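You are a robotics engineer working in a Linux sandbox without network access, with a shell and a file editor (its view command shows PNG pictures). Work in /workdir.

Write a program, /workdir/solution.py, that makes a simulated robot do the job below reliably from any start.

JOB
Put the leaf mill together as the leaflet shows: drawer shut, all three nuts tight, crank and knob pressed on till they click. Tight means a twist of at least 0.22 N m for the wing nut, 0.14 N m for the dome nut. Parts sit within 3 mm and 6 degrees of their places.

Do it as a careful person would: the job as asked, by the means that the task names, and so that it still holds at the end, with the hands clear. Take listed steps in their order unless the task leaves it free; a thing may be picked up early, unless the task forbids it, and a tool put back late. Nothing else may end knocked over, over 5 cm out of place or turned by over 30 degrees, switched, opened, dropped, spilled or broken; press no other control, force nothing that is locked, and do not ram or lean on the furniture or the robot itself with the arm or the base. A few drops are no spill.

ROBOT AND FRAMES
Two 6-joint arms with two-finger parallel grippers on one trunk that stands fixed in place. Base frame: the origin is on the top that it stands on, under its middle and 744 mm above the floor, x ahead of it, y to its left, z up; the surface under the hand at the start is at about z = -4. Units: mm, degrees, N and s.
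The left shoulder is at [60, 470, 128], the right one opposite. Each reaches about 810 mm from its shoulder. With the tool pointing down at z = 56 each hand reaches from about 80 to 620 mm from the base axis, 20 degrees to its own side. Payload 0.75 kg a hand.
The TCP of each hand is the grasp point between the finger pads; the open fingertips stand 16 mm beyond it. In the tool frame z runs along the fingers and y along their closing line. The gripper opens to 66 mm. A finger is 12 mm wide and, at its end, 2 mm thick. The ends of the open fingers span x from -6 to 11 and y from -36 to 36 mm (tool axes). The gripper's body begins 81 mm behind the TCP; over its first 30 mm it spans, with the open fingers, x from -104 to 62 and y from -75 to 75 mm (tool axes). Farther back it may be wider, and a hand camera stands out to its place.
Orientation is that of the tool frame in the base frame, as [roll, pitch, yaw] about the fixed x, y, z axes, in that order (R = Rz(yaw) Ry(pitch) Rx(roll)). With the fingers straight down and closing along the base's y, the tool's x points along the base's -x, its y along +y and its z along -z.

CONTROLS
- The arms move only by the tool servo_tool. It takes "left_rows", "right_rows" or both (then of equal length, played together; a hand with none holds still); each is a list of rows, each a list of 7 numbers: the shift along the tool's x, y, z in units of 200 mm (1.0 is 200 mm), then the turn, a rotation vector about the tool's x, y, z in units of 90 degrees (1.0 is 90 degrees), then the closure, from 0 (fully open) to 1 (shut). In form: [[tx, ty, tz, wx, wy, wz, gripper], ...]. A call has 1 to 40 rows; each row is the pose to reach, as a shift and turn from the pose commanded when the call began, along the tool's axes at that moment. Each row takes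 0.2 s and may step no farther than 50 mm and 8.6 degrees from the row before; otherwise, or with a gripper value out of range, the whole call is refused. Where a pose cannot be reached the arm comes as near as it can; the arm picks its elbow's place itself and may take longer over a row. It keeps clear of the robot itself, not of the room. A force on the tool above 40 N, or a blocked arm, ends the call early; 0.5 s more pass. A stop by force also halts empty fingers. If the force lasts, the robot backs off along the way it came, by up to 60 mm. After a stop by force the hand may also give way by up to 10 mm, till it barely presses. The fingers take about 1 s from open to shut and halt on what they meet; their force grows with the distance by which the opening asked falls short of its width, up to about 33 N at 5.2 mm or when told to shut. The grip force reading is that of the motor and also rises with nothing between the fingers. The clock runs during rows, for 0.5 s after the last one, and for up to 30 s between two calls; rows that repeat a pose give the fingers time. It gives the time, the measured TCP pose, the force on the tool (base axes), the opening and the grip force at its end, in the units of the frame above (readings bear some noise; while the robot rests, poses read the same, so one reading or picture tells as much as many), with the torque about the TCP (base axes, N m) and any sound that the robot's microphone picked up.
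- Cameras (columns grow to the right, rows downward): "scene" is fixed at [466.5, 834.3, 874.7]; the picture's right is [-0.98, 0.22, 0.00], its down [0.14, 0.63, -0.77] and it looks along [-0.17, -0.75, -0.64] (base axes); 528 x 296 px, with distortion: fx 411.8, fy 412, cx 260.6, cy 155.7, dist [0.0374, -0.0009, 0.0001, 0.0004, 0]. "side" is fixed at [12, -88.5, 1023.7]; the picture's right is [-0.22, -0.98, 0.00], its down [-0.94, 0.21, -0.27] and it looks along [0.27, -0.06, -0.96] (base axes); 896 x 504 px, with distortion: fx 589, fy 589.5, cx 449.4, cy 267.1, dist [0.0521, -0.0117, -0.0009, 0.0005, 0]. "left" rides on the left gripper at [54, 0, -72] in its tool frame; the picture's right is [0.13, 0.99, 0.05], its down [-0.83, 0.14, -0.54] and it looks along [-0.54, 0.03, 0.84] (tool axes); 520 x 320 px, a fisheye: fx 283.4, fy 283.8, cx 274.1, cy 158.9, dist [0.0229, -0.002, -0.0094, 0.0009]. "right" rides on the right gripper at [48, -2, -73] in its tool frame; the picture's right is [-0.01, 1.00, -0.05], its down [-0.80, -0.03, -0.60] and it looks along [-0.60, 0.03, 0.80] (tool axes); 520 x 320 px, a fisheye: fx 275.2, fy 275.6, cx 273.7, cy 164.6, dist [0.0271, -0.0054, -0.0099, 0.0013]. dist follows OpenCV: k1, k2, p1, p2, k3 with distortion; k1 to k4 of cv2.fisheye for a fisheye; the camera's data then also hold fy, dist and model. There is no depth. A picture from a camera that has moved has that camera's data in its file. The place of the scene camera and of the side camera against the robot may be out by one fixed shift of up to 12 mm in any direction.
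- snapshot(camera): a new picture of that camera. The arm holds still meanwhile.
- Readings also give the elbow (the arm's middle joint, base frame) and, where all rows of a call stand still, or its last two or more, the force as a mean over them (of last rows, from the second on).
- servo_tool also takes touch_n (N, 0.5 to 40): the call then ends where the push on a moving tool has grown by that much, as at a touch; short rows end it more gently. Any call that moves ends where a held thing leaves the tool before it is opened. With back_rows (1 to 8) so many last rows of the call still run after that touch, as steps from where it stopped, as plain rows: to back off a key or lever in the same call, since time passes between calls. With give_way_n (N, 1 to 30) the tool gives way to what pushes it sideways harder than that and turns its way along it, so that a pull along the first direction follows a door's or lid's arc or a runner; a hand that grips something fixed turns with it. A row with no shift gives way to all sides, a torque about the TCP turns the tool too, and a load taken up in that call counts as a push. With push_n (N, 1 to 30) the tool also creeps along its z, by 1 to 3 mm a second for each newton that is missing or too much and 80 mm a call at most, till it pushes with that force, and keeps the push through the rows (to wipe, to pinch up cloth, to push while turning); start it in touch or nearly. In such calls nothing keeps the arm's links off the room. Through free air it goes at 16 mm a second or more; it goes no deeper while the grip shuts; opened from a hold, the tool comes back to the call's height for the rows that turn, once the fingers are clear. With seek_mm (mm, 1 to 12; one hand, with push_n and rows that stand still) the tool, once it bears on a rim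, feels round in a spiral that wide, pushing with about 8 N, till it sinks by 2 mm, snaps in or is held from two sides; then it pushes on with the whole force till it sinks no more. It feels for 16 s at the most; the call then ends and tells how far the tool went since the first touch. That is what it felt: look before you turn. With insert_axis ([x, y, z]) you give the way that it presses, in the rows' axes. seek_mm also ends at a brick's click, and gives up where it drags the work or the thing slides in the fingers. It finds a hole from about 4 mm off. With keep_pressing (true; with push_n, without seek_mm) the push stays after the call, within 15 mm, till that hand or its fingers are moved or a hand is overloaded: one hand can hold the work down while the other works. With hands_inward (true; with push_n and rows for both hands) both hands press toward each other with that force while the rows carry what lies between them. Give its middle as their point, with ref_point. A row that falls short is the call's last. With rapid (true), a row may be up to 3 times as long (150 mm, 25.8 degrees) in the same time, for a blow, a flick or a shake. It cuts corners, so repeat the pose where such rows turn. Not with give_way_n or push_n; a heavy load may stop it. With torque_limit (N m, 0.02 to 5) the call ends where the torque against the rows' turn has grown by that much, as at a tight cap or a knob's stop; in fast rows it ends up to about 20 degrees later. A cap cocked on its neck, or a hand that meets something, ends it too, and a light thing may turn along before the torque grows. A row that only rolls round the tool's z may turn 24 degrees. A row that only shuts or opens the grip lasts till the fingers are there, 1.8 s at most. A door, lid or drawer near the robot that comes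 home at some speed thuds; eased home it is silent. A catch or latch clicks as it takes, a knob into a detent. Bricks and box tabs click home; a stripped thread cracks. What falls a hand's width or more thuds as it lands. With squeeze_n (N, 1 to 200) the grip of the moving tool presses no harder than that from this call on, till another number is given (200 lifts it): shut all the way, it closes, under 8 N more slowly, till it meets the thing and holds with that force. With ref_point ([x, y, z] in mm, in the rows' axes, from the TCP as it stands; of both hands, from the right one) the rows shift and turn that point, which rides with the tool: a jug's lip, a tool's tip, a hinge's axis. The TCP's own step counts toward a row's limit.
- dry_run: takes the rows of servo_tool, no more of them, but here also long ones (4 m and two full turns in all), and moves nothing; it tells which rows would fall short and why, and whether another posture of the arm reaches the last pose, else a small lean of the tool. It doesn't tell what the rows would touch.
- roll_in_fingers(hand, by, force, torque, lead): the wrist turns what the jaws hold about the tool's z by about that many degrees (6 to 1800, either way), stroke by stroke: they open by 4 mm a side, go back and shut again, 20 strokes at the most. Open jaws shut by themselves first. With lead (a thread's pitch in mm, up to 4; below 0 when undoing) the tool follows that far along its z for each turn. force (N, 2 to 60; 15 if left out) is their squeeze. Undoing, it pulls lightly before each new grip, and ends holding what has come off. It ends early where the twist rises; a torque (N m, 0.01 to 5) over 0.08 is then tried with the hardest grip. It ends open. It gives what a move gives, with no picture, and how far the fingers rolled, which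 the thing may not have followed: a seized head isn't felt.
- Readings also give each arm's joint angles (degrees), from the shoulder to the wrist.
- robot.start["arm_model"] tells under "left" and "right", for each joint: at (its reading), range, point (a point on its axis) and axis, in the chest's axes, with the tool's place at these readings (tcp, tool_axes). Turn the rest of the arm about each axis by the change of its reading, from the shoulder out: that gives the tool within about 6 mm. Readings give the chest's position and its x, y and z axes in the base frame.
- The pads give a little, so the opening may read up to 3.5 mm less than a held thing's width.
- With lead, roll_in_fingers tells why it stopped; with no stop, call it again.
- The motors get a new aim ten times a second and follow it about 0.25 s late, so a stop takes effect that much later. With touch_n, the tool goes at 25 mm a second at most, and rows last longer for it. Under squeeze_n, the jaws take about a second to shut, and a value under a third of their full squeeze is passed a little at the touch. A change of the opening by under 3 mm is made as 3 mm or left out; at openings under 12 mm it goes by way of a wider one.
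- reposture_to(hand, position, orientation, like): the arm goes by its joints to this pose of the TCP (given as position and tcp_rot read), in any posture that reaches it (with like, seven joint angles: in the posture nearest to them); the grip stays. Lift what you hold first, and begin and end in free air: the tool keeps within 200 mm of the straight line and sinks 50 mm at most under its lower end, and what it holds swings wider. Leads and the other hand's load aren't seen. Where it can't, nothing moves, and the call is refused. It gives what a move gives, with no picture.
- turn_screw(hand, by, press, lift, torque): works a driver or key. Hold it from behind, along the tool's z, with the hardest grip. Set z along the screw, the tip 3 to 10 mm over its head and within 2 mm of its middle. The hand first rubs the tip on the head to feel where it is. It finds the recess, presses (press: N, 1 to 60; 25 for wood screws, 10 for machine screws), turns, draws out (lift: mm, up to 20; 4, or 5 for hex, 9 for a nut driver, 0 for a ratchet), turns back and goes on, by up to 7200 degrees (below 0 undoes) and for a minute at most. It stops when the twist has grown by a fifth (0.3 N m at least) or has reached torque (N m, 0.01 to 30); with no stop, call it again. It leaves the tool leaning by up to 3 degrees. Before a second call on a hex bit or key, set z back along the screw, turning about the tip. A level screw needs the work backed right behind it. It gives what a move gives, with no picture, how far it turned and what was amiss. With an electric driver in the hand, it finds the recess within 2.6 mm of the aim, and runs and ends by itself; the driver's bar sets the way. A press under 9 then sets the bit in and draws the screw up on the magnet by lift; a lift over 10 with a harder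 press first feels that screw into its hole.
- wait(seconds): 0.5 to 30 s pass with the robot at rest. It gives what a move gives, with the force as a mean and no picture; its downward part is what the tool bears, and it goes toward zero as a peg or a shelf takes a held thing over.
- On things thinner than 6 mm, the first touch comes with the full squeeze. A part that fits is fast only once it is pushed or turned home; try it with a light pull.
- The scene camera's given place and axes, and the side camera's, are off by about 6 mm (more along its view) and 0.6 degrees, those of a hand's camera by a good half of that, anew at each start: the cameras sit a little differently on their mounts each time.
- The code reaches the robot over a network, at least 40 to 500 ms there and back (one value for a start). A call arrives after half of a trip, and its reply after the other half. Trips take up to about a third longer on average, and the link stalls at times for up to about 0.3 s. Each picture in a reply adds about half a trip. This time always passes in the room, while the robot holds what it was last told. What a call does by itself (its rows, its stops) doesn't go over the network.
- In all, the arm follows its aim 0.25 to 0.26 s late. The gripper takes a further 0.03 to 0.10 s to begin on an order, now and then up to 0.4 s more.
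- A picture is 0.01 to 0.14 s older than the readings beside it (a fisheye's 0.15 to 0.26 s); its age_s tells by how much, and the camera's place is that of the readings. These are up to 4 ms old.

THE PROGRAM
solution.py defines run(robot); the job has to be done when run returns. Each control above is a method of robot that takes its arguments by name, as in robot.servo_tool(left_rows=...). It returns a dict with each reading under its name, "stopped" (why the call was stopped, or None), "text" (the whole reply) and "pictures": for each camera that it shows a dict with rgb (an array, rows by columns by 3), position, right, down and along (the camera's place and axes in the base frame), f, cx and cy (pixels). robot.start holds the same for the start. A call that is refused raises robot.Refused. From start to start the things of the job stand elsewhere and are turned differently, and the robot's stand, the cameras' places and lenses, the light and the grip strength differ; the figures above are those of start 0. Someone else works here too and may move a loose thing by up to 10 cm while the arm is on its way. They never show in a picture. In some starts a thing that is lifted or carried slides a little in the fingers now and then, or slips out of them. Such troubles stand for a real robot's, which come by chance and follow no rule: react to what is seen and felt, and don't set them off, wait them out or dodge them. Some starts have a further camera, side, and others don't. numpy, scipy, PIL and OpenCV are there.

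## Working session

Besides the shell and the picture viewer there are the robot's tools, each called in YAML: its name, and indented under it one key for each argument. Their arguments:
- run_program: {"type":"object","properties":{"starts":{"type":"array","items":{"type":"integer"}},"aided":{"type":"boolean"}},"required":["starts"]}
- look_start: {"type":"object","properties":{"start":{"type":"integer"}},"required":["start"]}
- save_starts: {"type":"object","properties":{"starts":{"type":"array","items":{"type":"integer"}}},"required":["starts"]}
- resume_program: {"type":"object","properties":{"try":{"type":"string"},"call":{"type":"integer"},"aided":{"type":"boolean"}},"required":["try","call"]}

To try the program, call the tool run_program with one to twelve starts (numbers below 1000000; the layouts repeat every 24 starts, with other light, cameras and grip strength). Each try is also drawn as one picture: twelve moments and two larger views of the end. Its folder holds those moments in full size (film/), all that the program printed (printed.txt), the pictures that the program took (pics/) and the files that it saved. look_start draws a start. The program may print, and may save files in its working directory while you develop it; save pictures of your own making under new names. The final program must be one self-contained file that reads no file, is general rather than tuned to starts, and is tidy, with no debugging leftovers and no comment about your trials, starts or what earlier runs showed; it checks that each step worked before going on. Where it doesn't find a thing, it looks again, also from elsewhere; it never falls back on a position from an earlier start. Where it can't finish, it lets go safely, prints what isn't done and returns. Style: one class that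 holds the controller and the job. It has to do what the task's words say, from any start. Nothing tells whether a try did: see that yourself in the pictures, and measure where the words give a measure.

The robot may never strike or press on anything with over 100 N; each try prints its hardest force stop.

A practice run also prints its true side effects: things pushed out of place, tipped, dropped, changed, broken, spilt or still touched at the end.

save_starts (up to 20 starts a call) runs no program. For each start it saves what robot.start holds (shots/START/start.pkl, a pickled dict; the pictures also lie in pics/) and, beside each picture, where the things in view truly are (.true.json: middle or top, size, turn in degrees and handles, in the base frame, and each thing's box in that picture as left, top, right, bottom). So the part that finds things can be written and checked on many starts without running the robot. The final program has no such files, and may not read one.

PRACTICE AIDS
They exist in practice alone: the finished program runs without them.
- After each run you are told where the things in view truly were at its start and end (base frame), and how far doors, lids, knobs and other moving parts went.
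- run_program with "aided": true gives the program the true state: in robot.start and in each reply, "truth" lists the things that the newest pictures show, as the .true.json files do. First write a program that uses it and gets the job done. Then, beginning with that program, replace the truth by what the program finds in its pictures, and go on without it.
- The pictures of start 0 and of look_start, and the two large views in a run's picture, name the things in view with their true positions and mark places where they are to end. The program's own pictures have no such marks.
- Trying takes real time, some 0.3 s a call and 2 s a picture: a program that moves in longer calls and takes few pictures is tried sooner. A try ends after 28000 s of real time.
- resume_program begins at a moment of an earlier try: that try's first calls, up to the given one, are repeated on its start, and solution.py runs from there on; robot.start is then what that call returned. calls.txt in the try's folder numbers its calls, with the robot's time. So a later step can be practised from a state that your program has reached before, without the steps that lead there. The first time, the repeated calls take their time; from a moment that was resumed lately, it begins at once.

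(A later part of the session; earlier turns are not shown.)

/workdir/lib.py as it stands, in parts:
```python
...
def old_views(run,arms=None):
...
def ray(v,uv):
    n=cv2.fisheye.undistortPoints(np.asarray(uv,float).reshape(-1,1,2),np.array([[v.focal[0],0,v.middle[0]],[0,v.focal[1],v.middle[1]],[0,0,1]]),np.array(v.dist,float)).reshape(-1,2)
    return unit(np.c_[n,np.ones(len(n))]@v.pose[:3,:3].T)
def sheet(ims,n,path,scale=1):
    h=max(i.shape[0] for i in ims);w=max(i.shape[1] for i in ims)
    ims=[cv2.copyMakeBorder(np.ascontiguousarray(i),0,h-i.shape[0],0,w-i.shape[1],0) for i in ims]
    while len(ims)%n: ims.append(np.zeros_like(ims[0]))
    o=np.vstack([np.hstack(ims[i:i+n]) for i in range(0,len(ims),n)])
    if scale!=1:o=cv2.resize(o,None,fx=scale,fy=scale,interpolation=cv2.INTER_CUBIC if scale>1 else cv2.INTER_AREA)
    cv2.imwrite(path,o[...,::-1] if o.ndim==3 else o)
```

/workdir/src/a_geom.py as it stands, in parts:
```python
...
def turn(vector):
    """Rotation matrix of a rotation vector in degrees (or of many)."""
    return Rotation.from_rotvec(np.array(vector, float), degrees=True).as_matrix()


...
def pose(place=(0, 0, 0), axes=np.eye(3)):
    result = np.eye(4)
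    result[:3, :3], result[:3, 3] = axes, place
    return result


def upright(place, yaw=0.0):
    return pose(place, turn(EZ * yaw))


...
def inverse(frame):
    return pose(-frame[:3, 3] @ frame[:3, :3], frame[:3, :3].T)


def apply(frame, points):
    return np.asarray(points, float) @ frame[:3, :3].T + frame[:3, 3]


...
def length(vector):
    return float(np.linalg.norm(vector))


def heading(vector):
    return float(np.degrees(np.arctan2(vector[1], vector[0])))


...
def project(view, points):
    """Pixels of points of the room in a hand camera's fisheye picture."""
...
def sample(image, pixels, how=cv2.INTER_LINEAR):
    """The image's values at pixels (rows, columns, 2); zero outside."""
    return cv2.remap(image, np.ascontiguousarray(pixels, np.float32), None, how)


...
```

View /workdir/tmp/b.png

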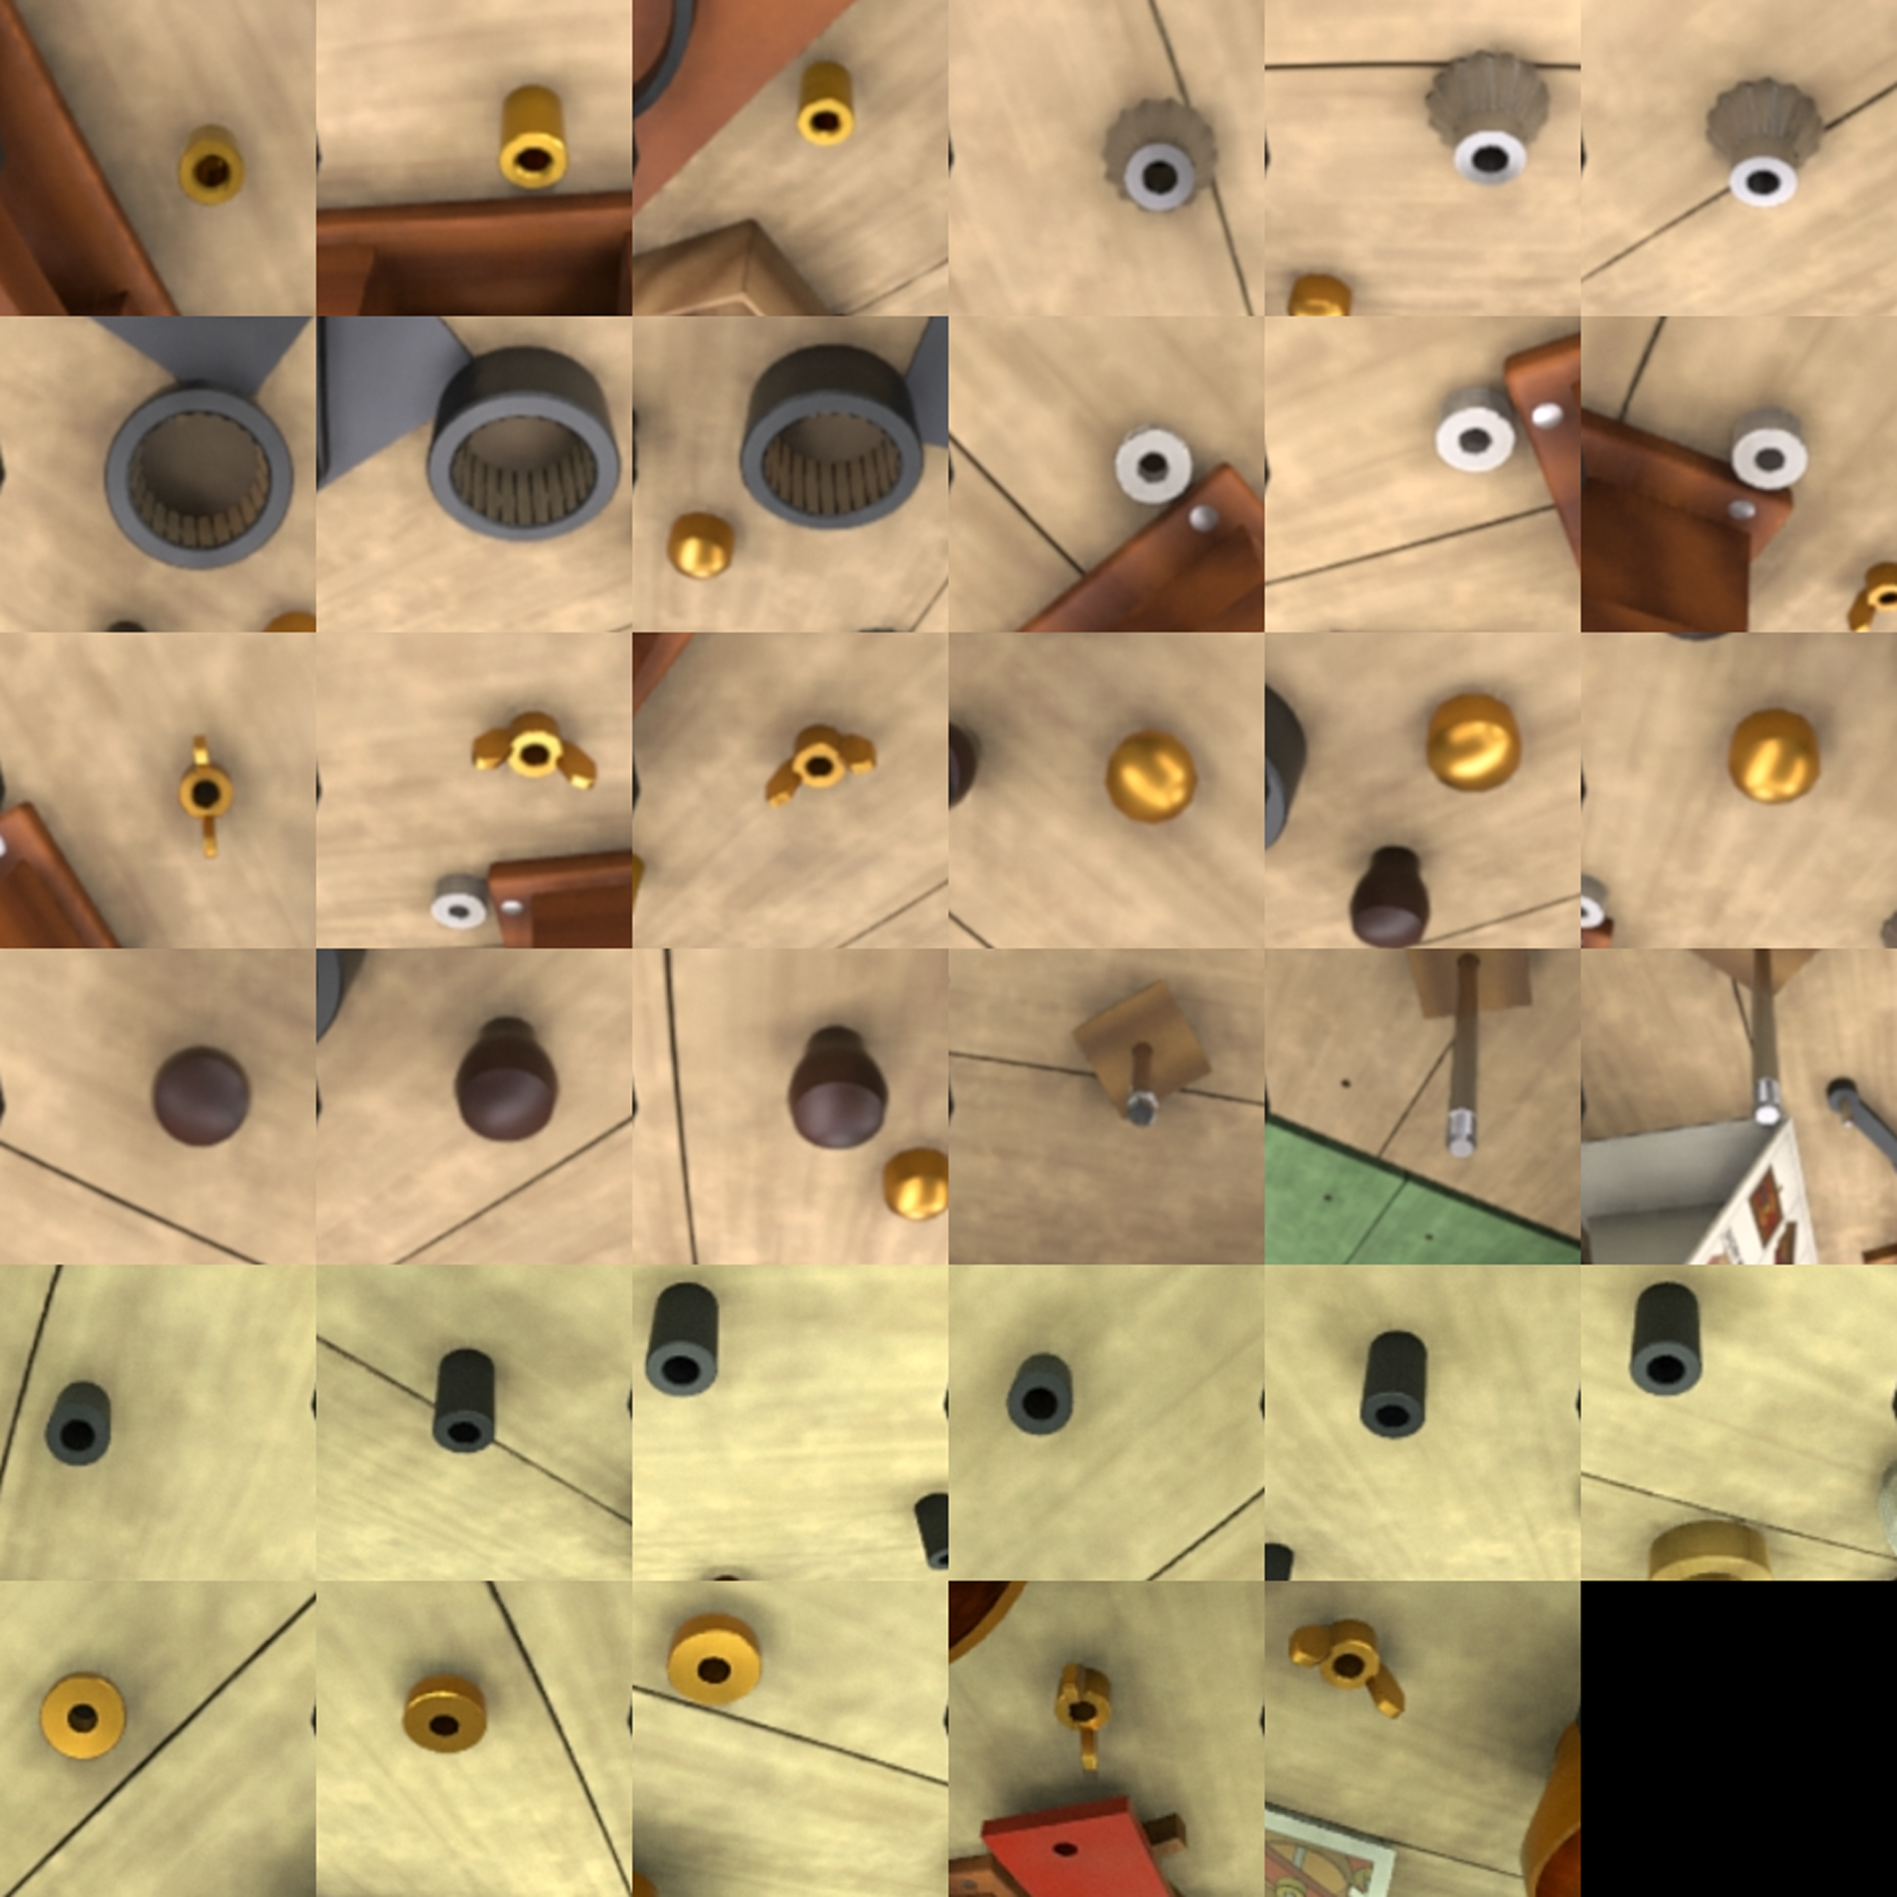

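```bash
cd /workdir && grep -v None runs/007_start1/log.txt | cut -c1-400; python3 -c "
from lib import *
for s in(1,):
    arms,z=pickle.load(open(f'tmp/cal{s}.pkl','rb')); _,V=old_views(f'runs/007_start{s}',arms)
    W=[v for v in V if v.tag in('base','powder drawer','clamp plate','copper hopper','bearing bar','crank')]
    sheet([v.rgb[:260,90:450] for v in W[:16]],4,f'tmp/a.png',1.35)
"
```

```text
55.7 [1.7] r stopped in row 6 (right hand): the force on the tool passed its limit at 49 N (the readings are from after the stop); the commanded pose is now the measured one [244.1, -84.2, 95.2] [-178.2, 10.4, -40.8] [-1.9, -3.5, 5.9] 65.4 0.0 ['stops so far: 1, the hardest at 49 N', 'stopped in row 6 (right hand): the force on the tool passed its limit at 49 N (the readings are from after the sto
```

View /workdir/tmp/a.png

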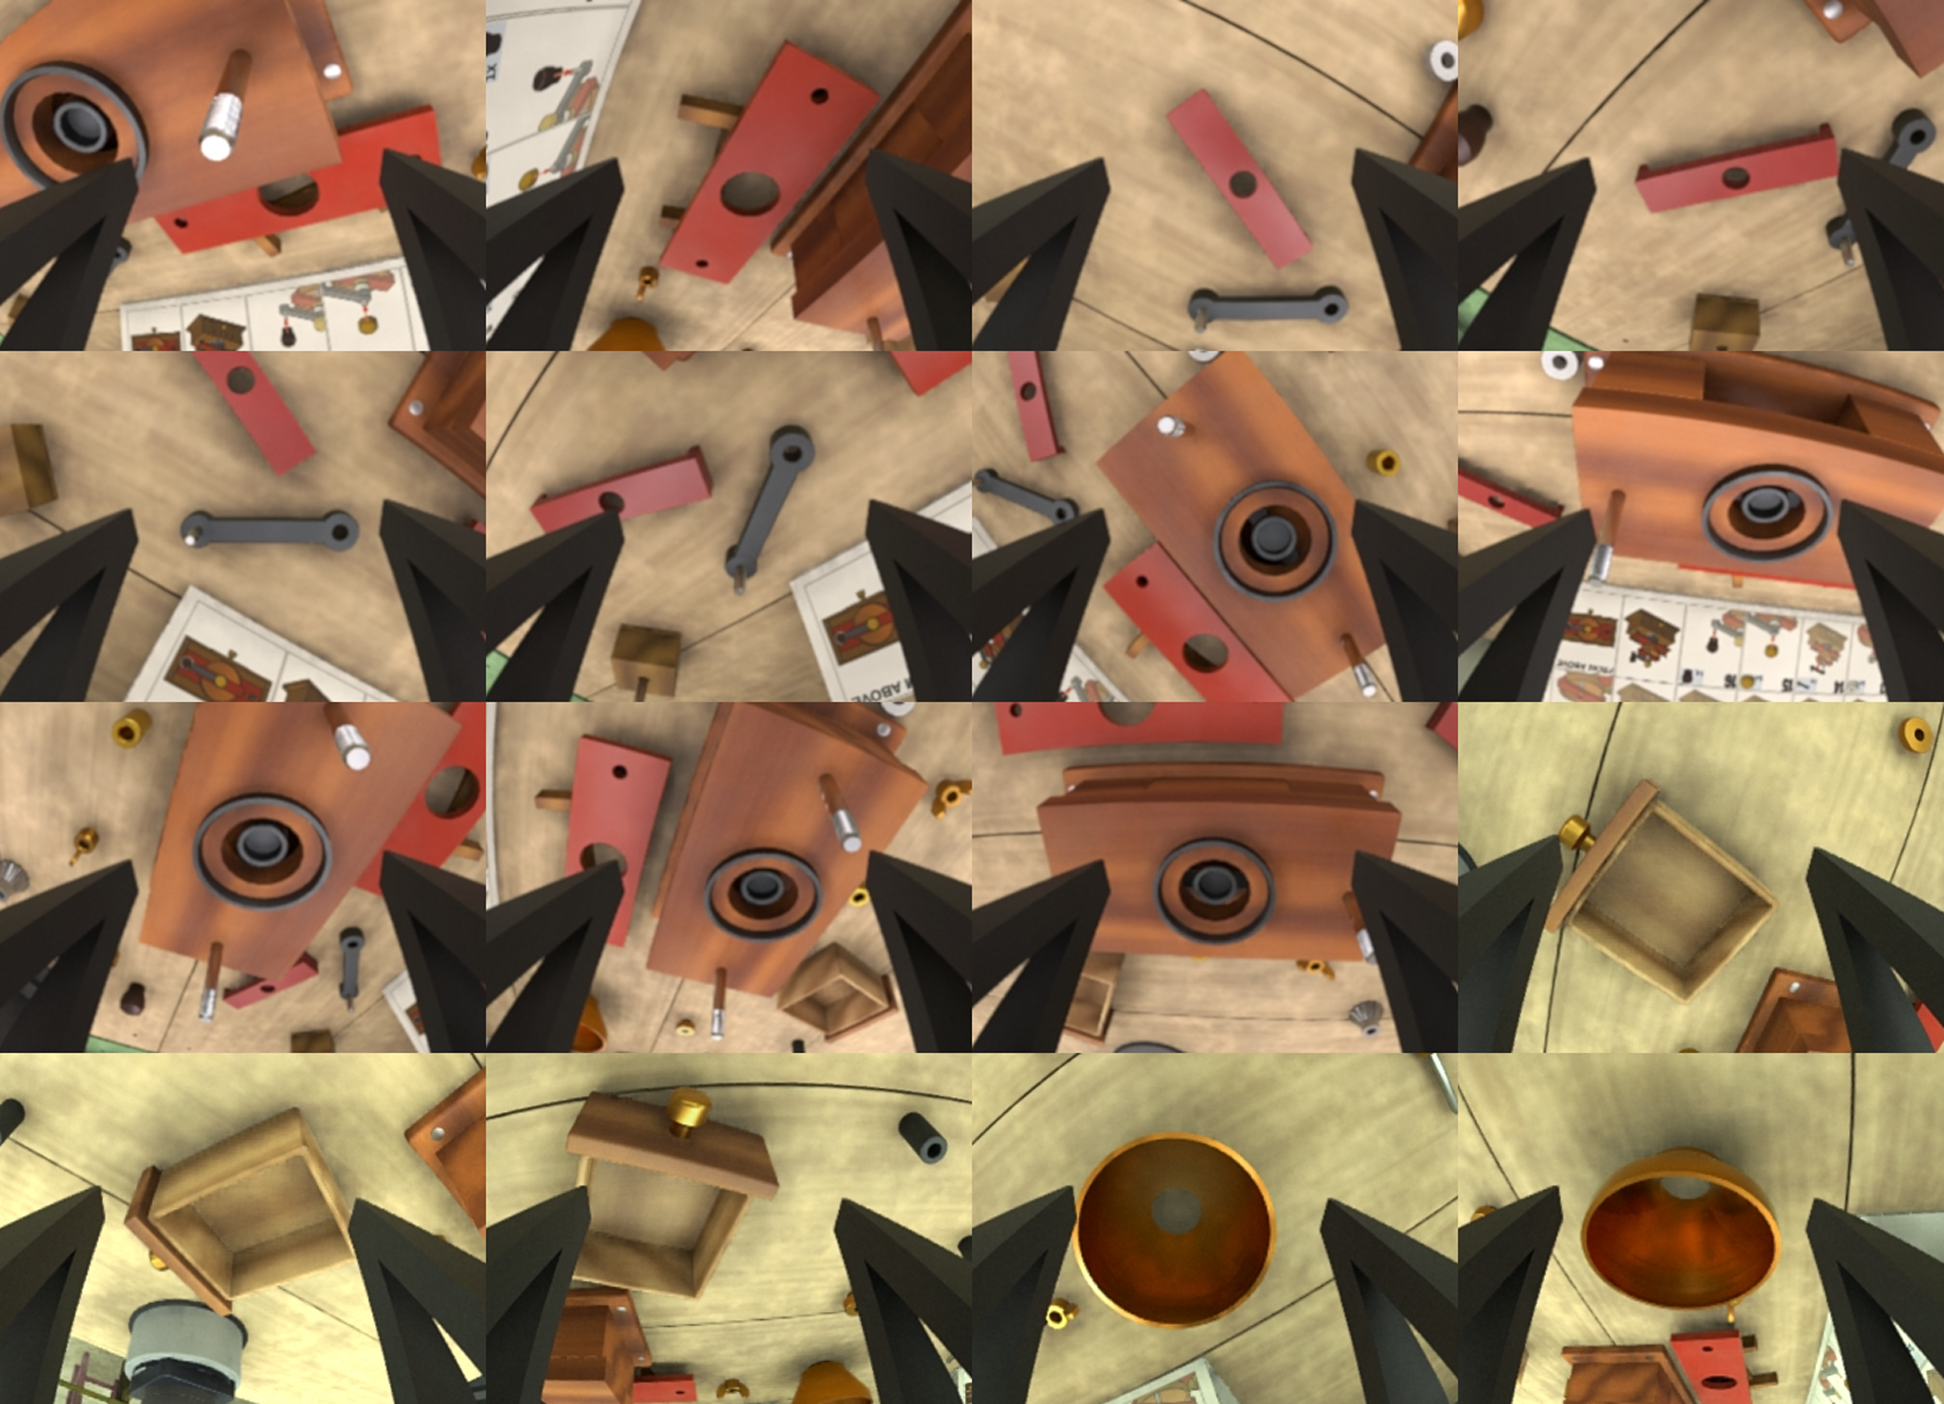

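```bash
cd /workdir && cat >> lib.py <<'EOF'
def tri(obs):
    A=np.zeros((3,3));b=np.zeros(3)
    for v,uv in obs:
        d=ray(v,uv)[0];M=np.eye(3)-np.outer(d,d);A+=M;b+=M@v.pose[:3,3]
    return np.linalg.solve(A,b)
def rect(v,F,ax,ur,vr,w,k=4,gam=.7,g=10):
    """rectify on plane of frame F; ax=(u axis,v axis), w=third coordinate"""
    U,W=np.meshgrid(np.arange(ur[0],ur[1],1/k),np.arange(vr[1],vr[0],-1/k));P=np.full(U.shape+(3,),float(w));P[...,ax[0]]=U;P[...,ax[1]]=W
    o=(255*(sample(v.rgb,project(v,apply(F,P)),cv2.INTER_CUBIC)/255.)**gam).astype(np.uint8)
    for a in range(-300,300,g):
        for b in range(-300,300,g):
            x,y=int((a-ur[0])*k),int((vr[1]-b)*k)
            if 0<=x<o.shape[1] and 0<=y<o.shape[0]: cv2.circle(o,(x,y),2 if a%50==0 and b%50==0 else 1,(0,255,255) if a and b else (0,255,0),-1)
    return o
def cviews(s,runs=('007',)):
    arms,z=pickle.load(open(f'/workdir/tmp/cal{s}.pkl','rb'));V=[]
    for r in runs: V+=old_views(f'/workdir/runs/{r}_start{s}',arms)[1]
    return V,z
EOF
python3 -c "
from lib import *
V,z=cviews(1)
W=[v for v in V if v.tag in('base','powder drawer','clamp plate','copper hopper','bearing bar','crank')]
def o(x,y): i=int(x//486)+4*int(y//351); return W[i],((x%486)/1.35+90,(y%351)/1.35)
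a=tri([o(215,147),o(1167,425),o(356,757),o(850,843)]);b=tri([o(1368,690),o(206,1017),o(718,1036)]);print(a,b,length(a-b),z)
print([(t['name'],t['size']) for t in V[0].truth])
F=upright([*(a+b)[:2]/2,z],heading(b-a)-90);print(F[:3,3],heading(b-a)-90)
Fi=inverse(F)
print('corner',apply(Fi,tri([o(1097,463),o(461,714),o(341,163)])),apply(Fi,tri([o(141,940),o(648,966),o(1292,699)])))
print('ring',apply(Fi,tri([o(1274,541),o(262,853),o(763,897),o(1214,893)])),'sock',apply(Fi,tri([o(1273,537),o(261,846),o(762,888),o(1214,886)])))
print('drawer',tri([o(1686,1000),o(298,1108)]),tri([o(1777,906),o(354,1256),o(699,1297)]),tri([o(1646,779),o(228,1314)]),tri([o(1657,786),o(779,1190)]))
sheet([rect(W[7],F,(1,2),(-110,110),(-10,130),-48),rect(W[6],F,(1,0),(-110,110),(-70,70),68),rect(W[10],F,(1,2),(-110,110),(-10,130),0),rect(W[8],F,(1,0),(-110,110),(-70,70),68),rect(V[1],F,(1,2),(-110,110),(-10,130),-44),rect(V[15],F,(1,2),(-110,110),(-10,130),-44)],2,'tmp/a.png')
"
```

```text
[302.81 -82.31  58.52] [289.97 -51.85 163.8 ] 110.34703507087141 -0.7675013309119949
[('powder drawer', [90.0, 113.0, 45.0]), ('foot bearing', [18.0, 18.0, 24.0]), ('spindle', [8.0, 8.0, 144.0]), ('cone burr', [35.0, 36.0, 25.0]), ('ring burr', [55.0, 53.0, 27.0]), ('spacer', [18.0, 17.0, 27.0]), ('spacer', [18.0, 17.0, 27.0]), ('clamp plate', [178.0, 57.0, 8.0]), ('copper hopper', [88.0, 88.0, 56.0]), ('bearing bar', [104.0, 24.0, 16.0]), ('flanged bush', [24.0, 22.0, 15.0]), ('nylon collar', [22.0, 20.0, 12.0]), ('wing nut', [37.0, 17.0, 21.0]), ('wing nut', [37.0, 17.0, 21.0]), ('crank', [99.0, 20.0, 31.0]), ('dome nut', [27.0, 26.0, 20.0])]
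[296.39 -67.08  -0.77] 22.85618841076682
corner [-84.04  96.74 372.74] [ 10.64   6.11 148.25]
ring [-6.06 -5.93 73.58] sock [-6.16 -6.17 66.65]
drawer [193.99  47.16  22.95] [195.58  73.82  65.18] [144.92  98.91  94.51] [130.85 118.47  37.99]
```

View /workdir/tmp/a.png

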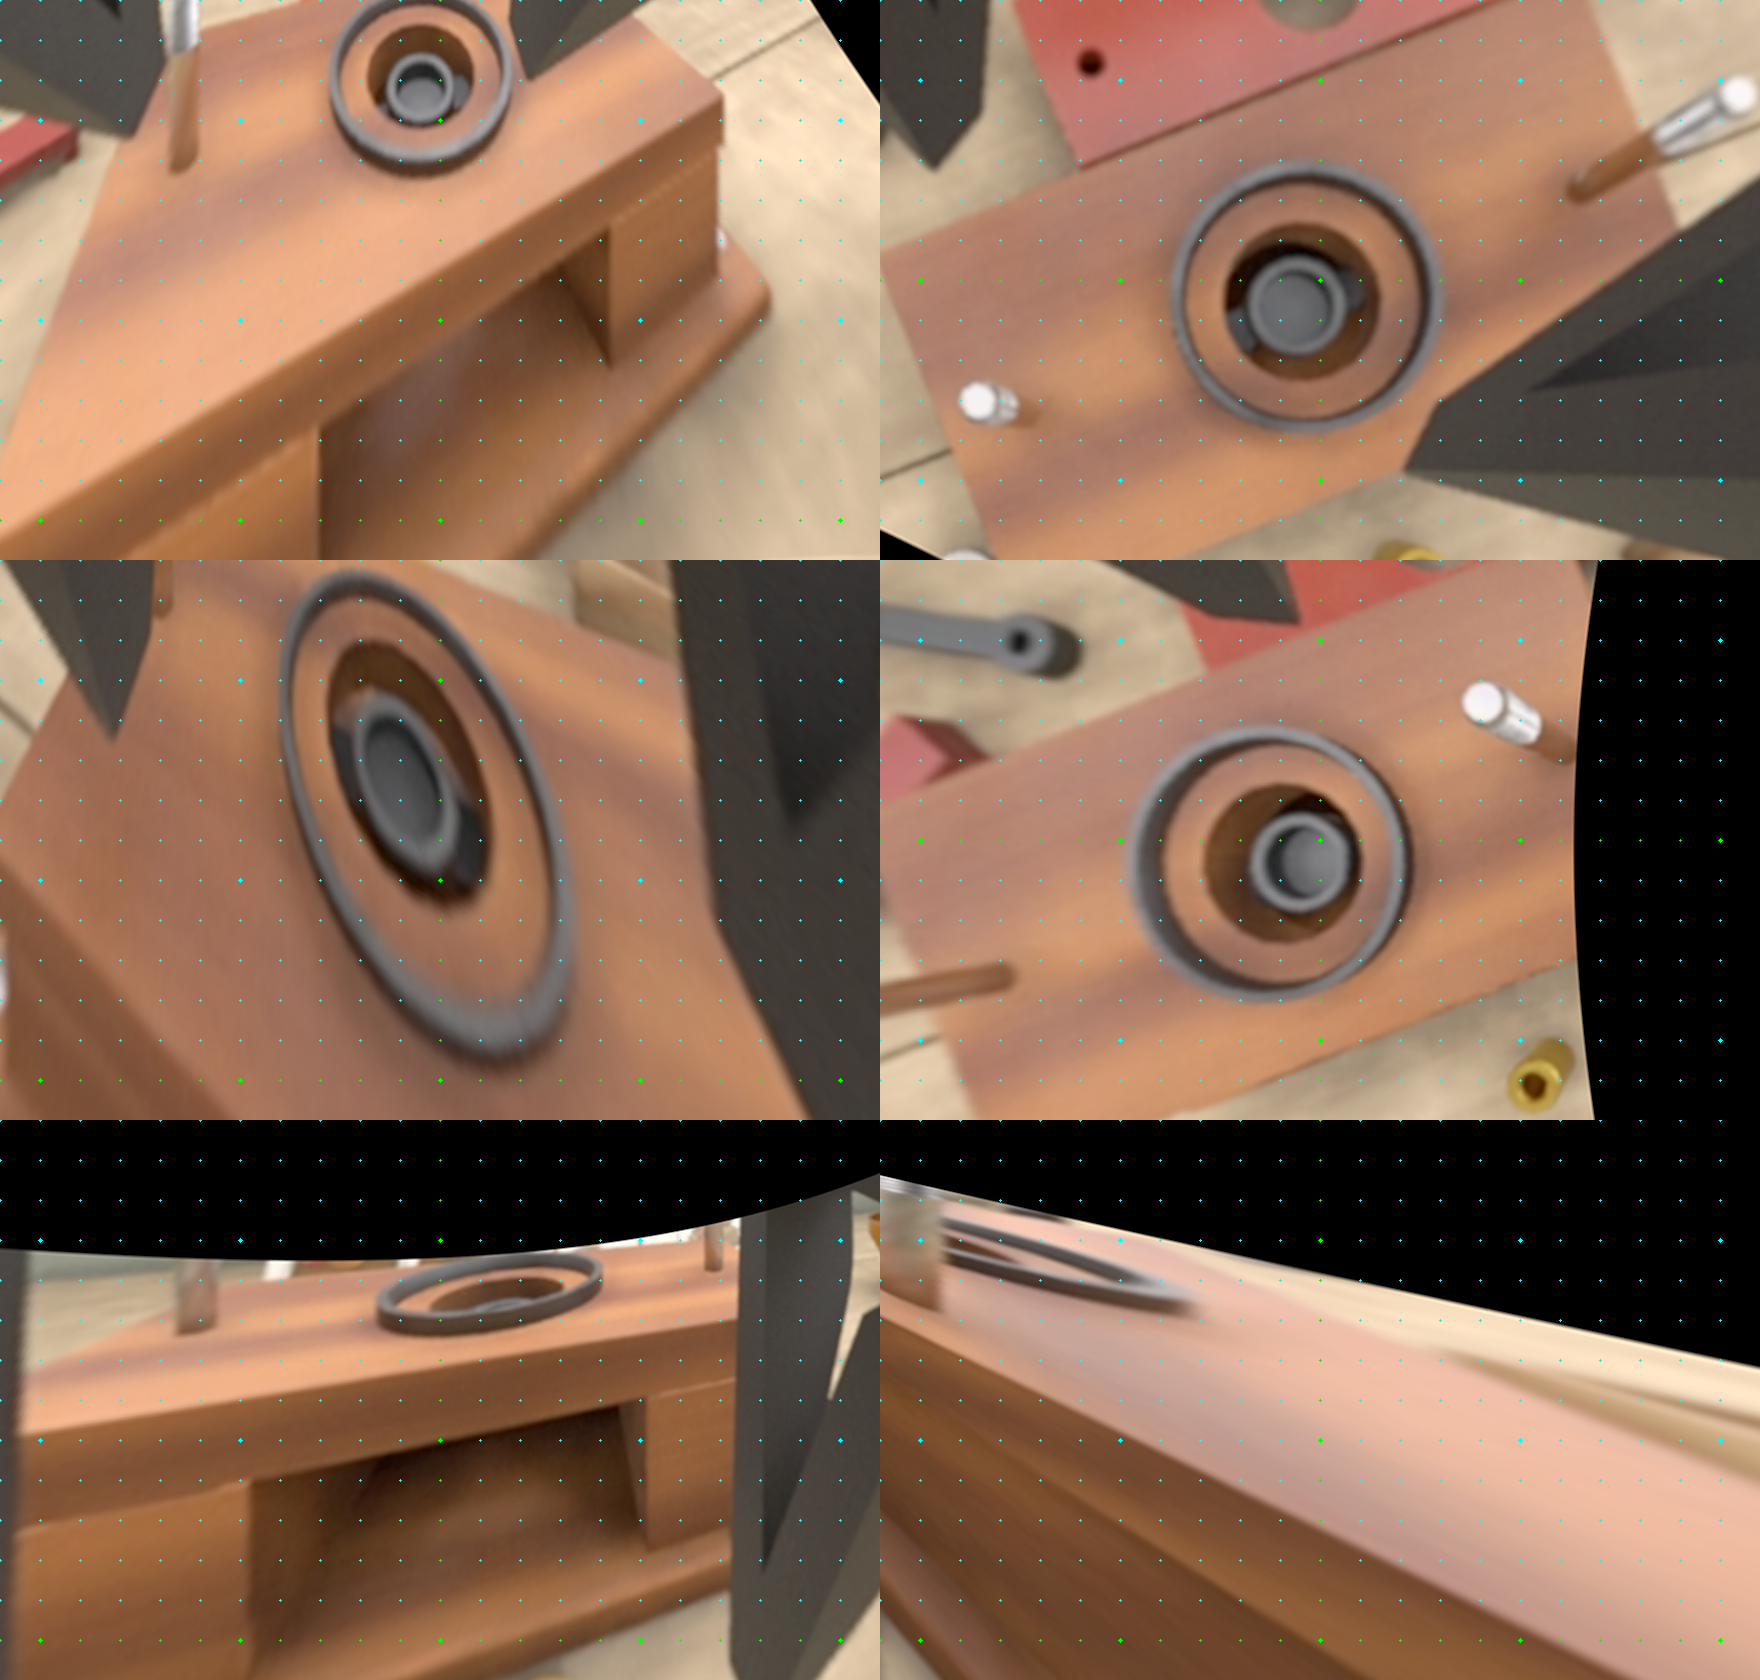

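```bash
cd /workdir && python3 -c "
from lib import *
V,z=cviews(1)
W=[v for v in V if v.tag in('base','powder drawer','clamp plate','copper hopper','bearing bar','crank')]
def o(x,y): i=int(x//486)+4*int(y//351); return W[i],((x%486)/1.35+90,(y%351)/1.35)
a=tri([o(215,147),o(1167,425),o(206,1017),o(850,843)]);b=tri([o(1368,690),o(356,757),o(718,1036)]);print(a,b,length(a-b),z)
F=upright([*(a+b)[:2]/2,z],heading(b-a)-90);print(F[:3,3],heading(b-a)-90)
D=upright([151,63,z],-111+90)
sheet([rect(V[1],F,(1,2),(-110,110),(-10,90),-47),rect(W[7],F,(1,2),(-110,110),(-10,90),-47),rect(W[6],F,(1,0),(-110,110),(-60,60),69),rect(W[10],F,(1,0),(-110,110),(-40,80),8),np.hstack([rect(W[11],D,(1,0),(-55,55),(-60,60),42),rect(W[13],D,(1,2),(-55,55),(-30,90),-34)]),rect(W[12],D,(0,2),(-110,110),(-30,90),-37)],2,'tmp/a.png')
"
```

```text
[ 295.65 -107.53  107.4 ] [291.75  -1.69 122.65] 107.00447979785625 -0.7675013309119949
[293.7  -54.61  -0.77] 2.112224292296588
```

View /workdir/tmp/a.png

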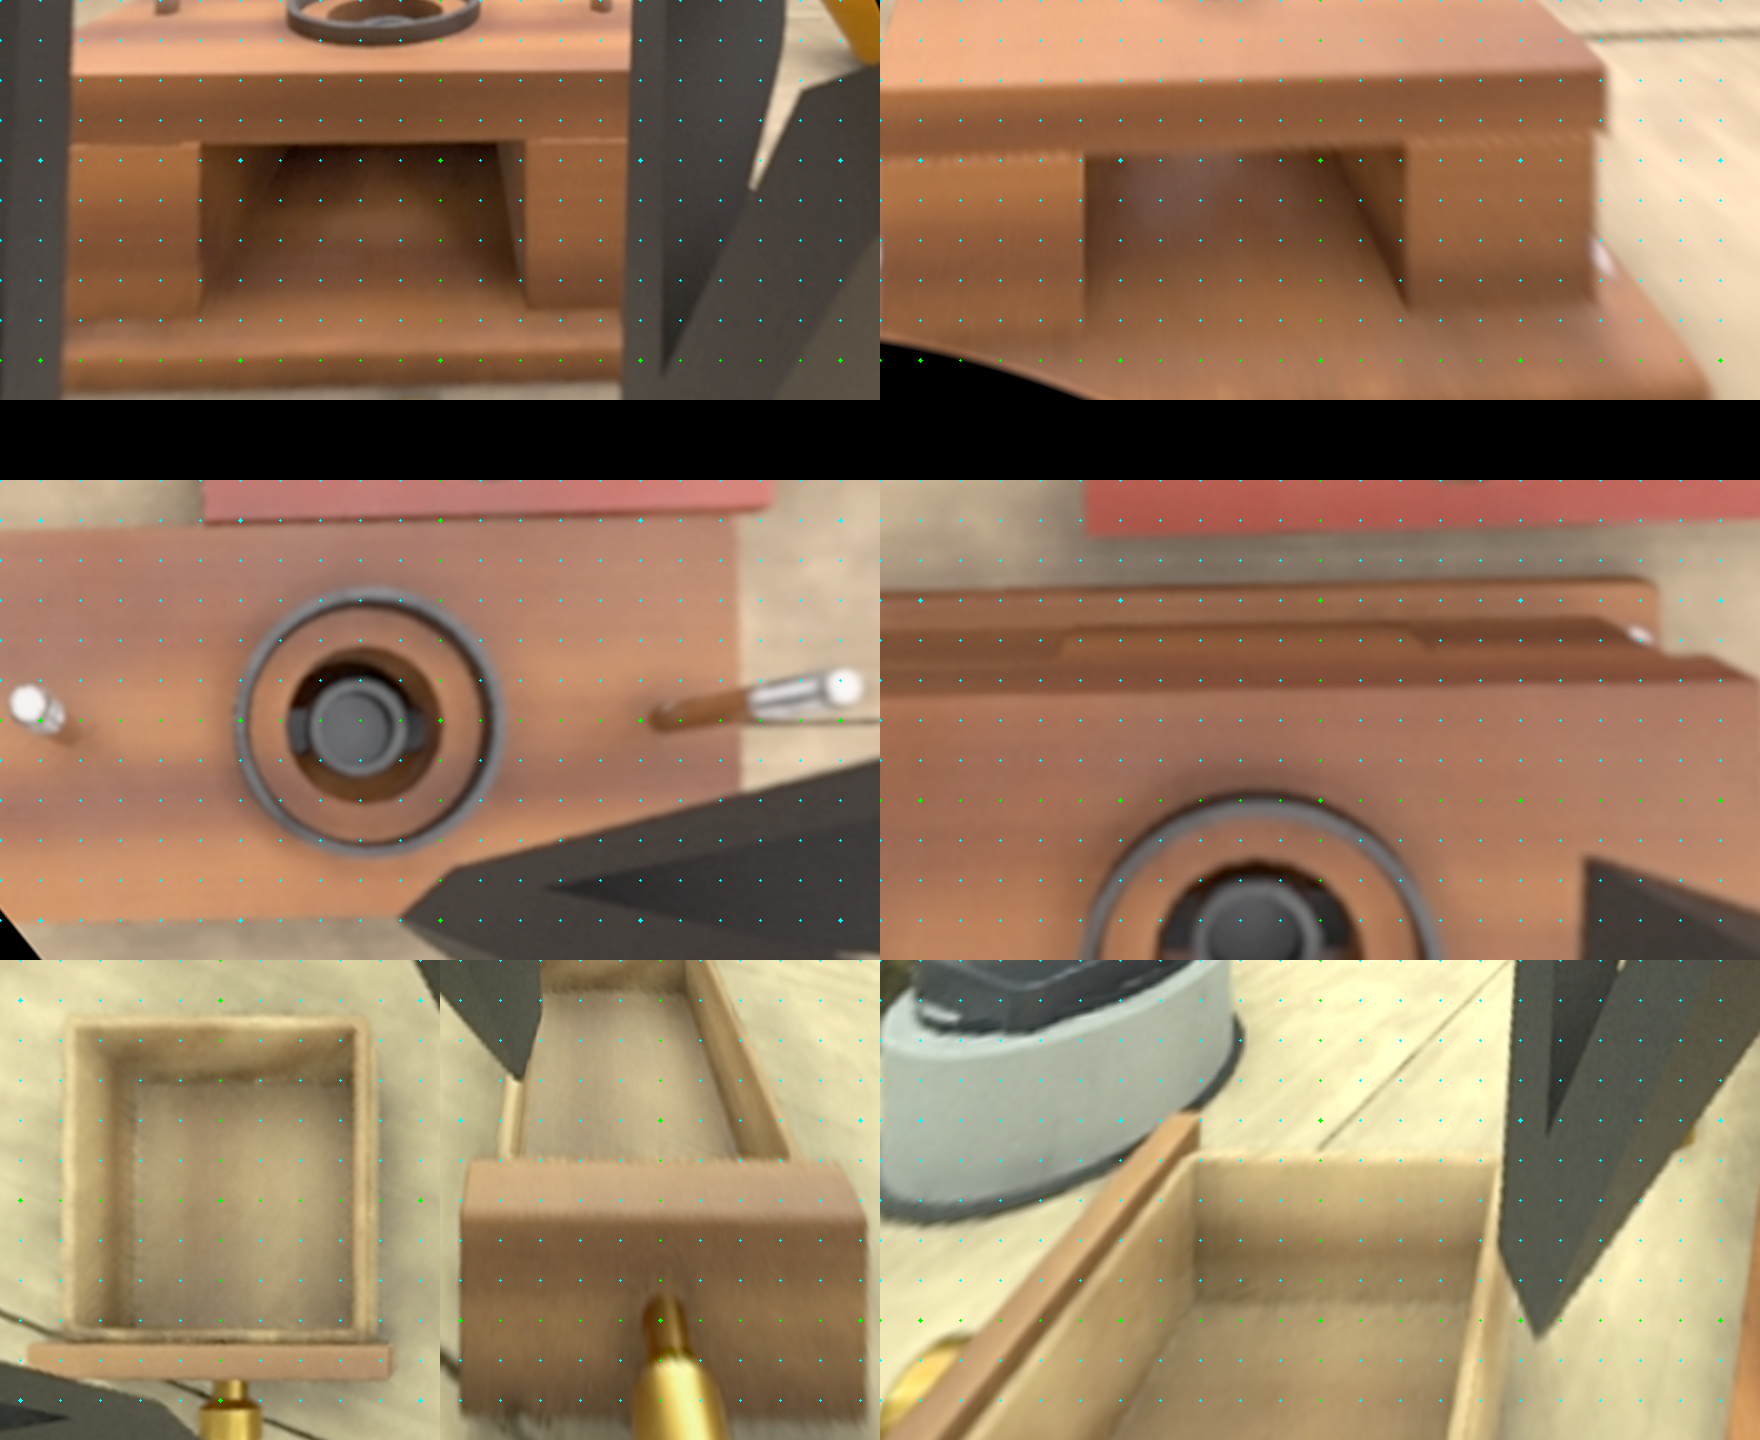

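```bash
cd /workdir && python3 -c "
from lib import *
V,z=cviews(1,('006',))
sheet([(255*(v.rgb/255.)**.6).astype(np.uint8) for v in [V[0],V[3],V[5],V[7],V[8],V[13]]],3,'tmp/a.png')
V+=cviews(0,('006',))[0]
X,Y,Z=np.meshgrid(np.arange(-40,45,1.),np.arange(-5,50,1.),np.arange(-80,20,1.),indexing='ij');ims=[]
for sg in(-1,1):
  free=np.zeros(X.shape);seen=np.zeros(X.shape)
  for v in V:
    a=v.arm;v.pose=a.mount@pose(a.errors[39:42],turn(a.errors[36:39]))
    P=np.stack([X,sg*(Y+v.opening/2)+.7,Z],-1).reshape(len(X),-1,3);u=project(v,P)
    g=v.rgb[...,1].astype(np.float32);thr=.55*np.median(g[:60,150:370])
    free+=(sample(g,u)>thr).reshape(X.shape);seen+=(sample(g*0+1,u)>.5).reshape(X.shape)
  for zz in(14,5,-10,-25,-40,-55):
    k=zz+80;im=np.where(free[:,:,k]>1,255,np.where(seen[:,:,k]>0,0,90)).astype(np.uint8);im=cv2.resize(im,None,fx=4,fy=4,interpolation=0);im[::40,20::40]=128;im[160]=128;im[:,20]=128;ims.append(im)
sheet(ims,6,'tmp/b.png')
a=cv2.imread('tmp/a.png');b=cv2.imread('tmp/b.png');sheet([a[...,::-1],b],1,'tmp/a.png')
"
```

```text
(no output)
```

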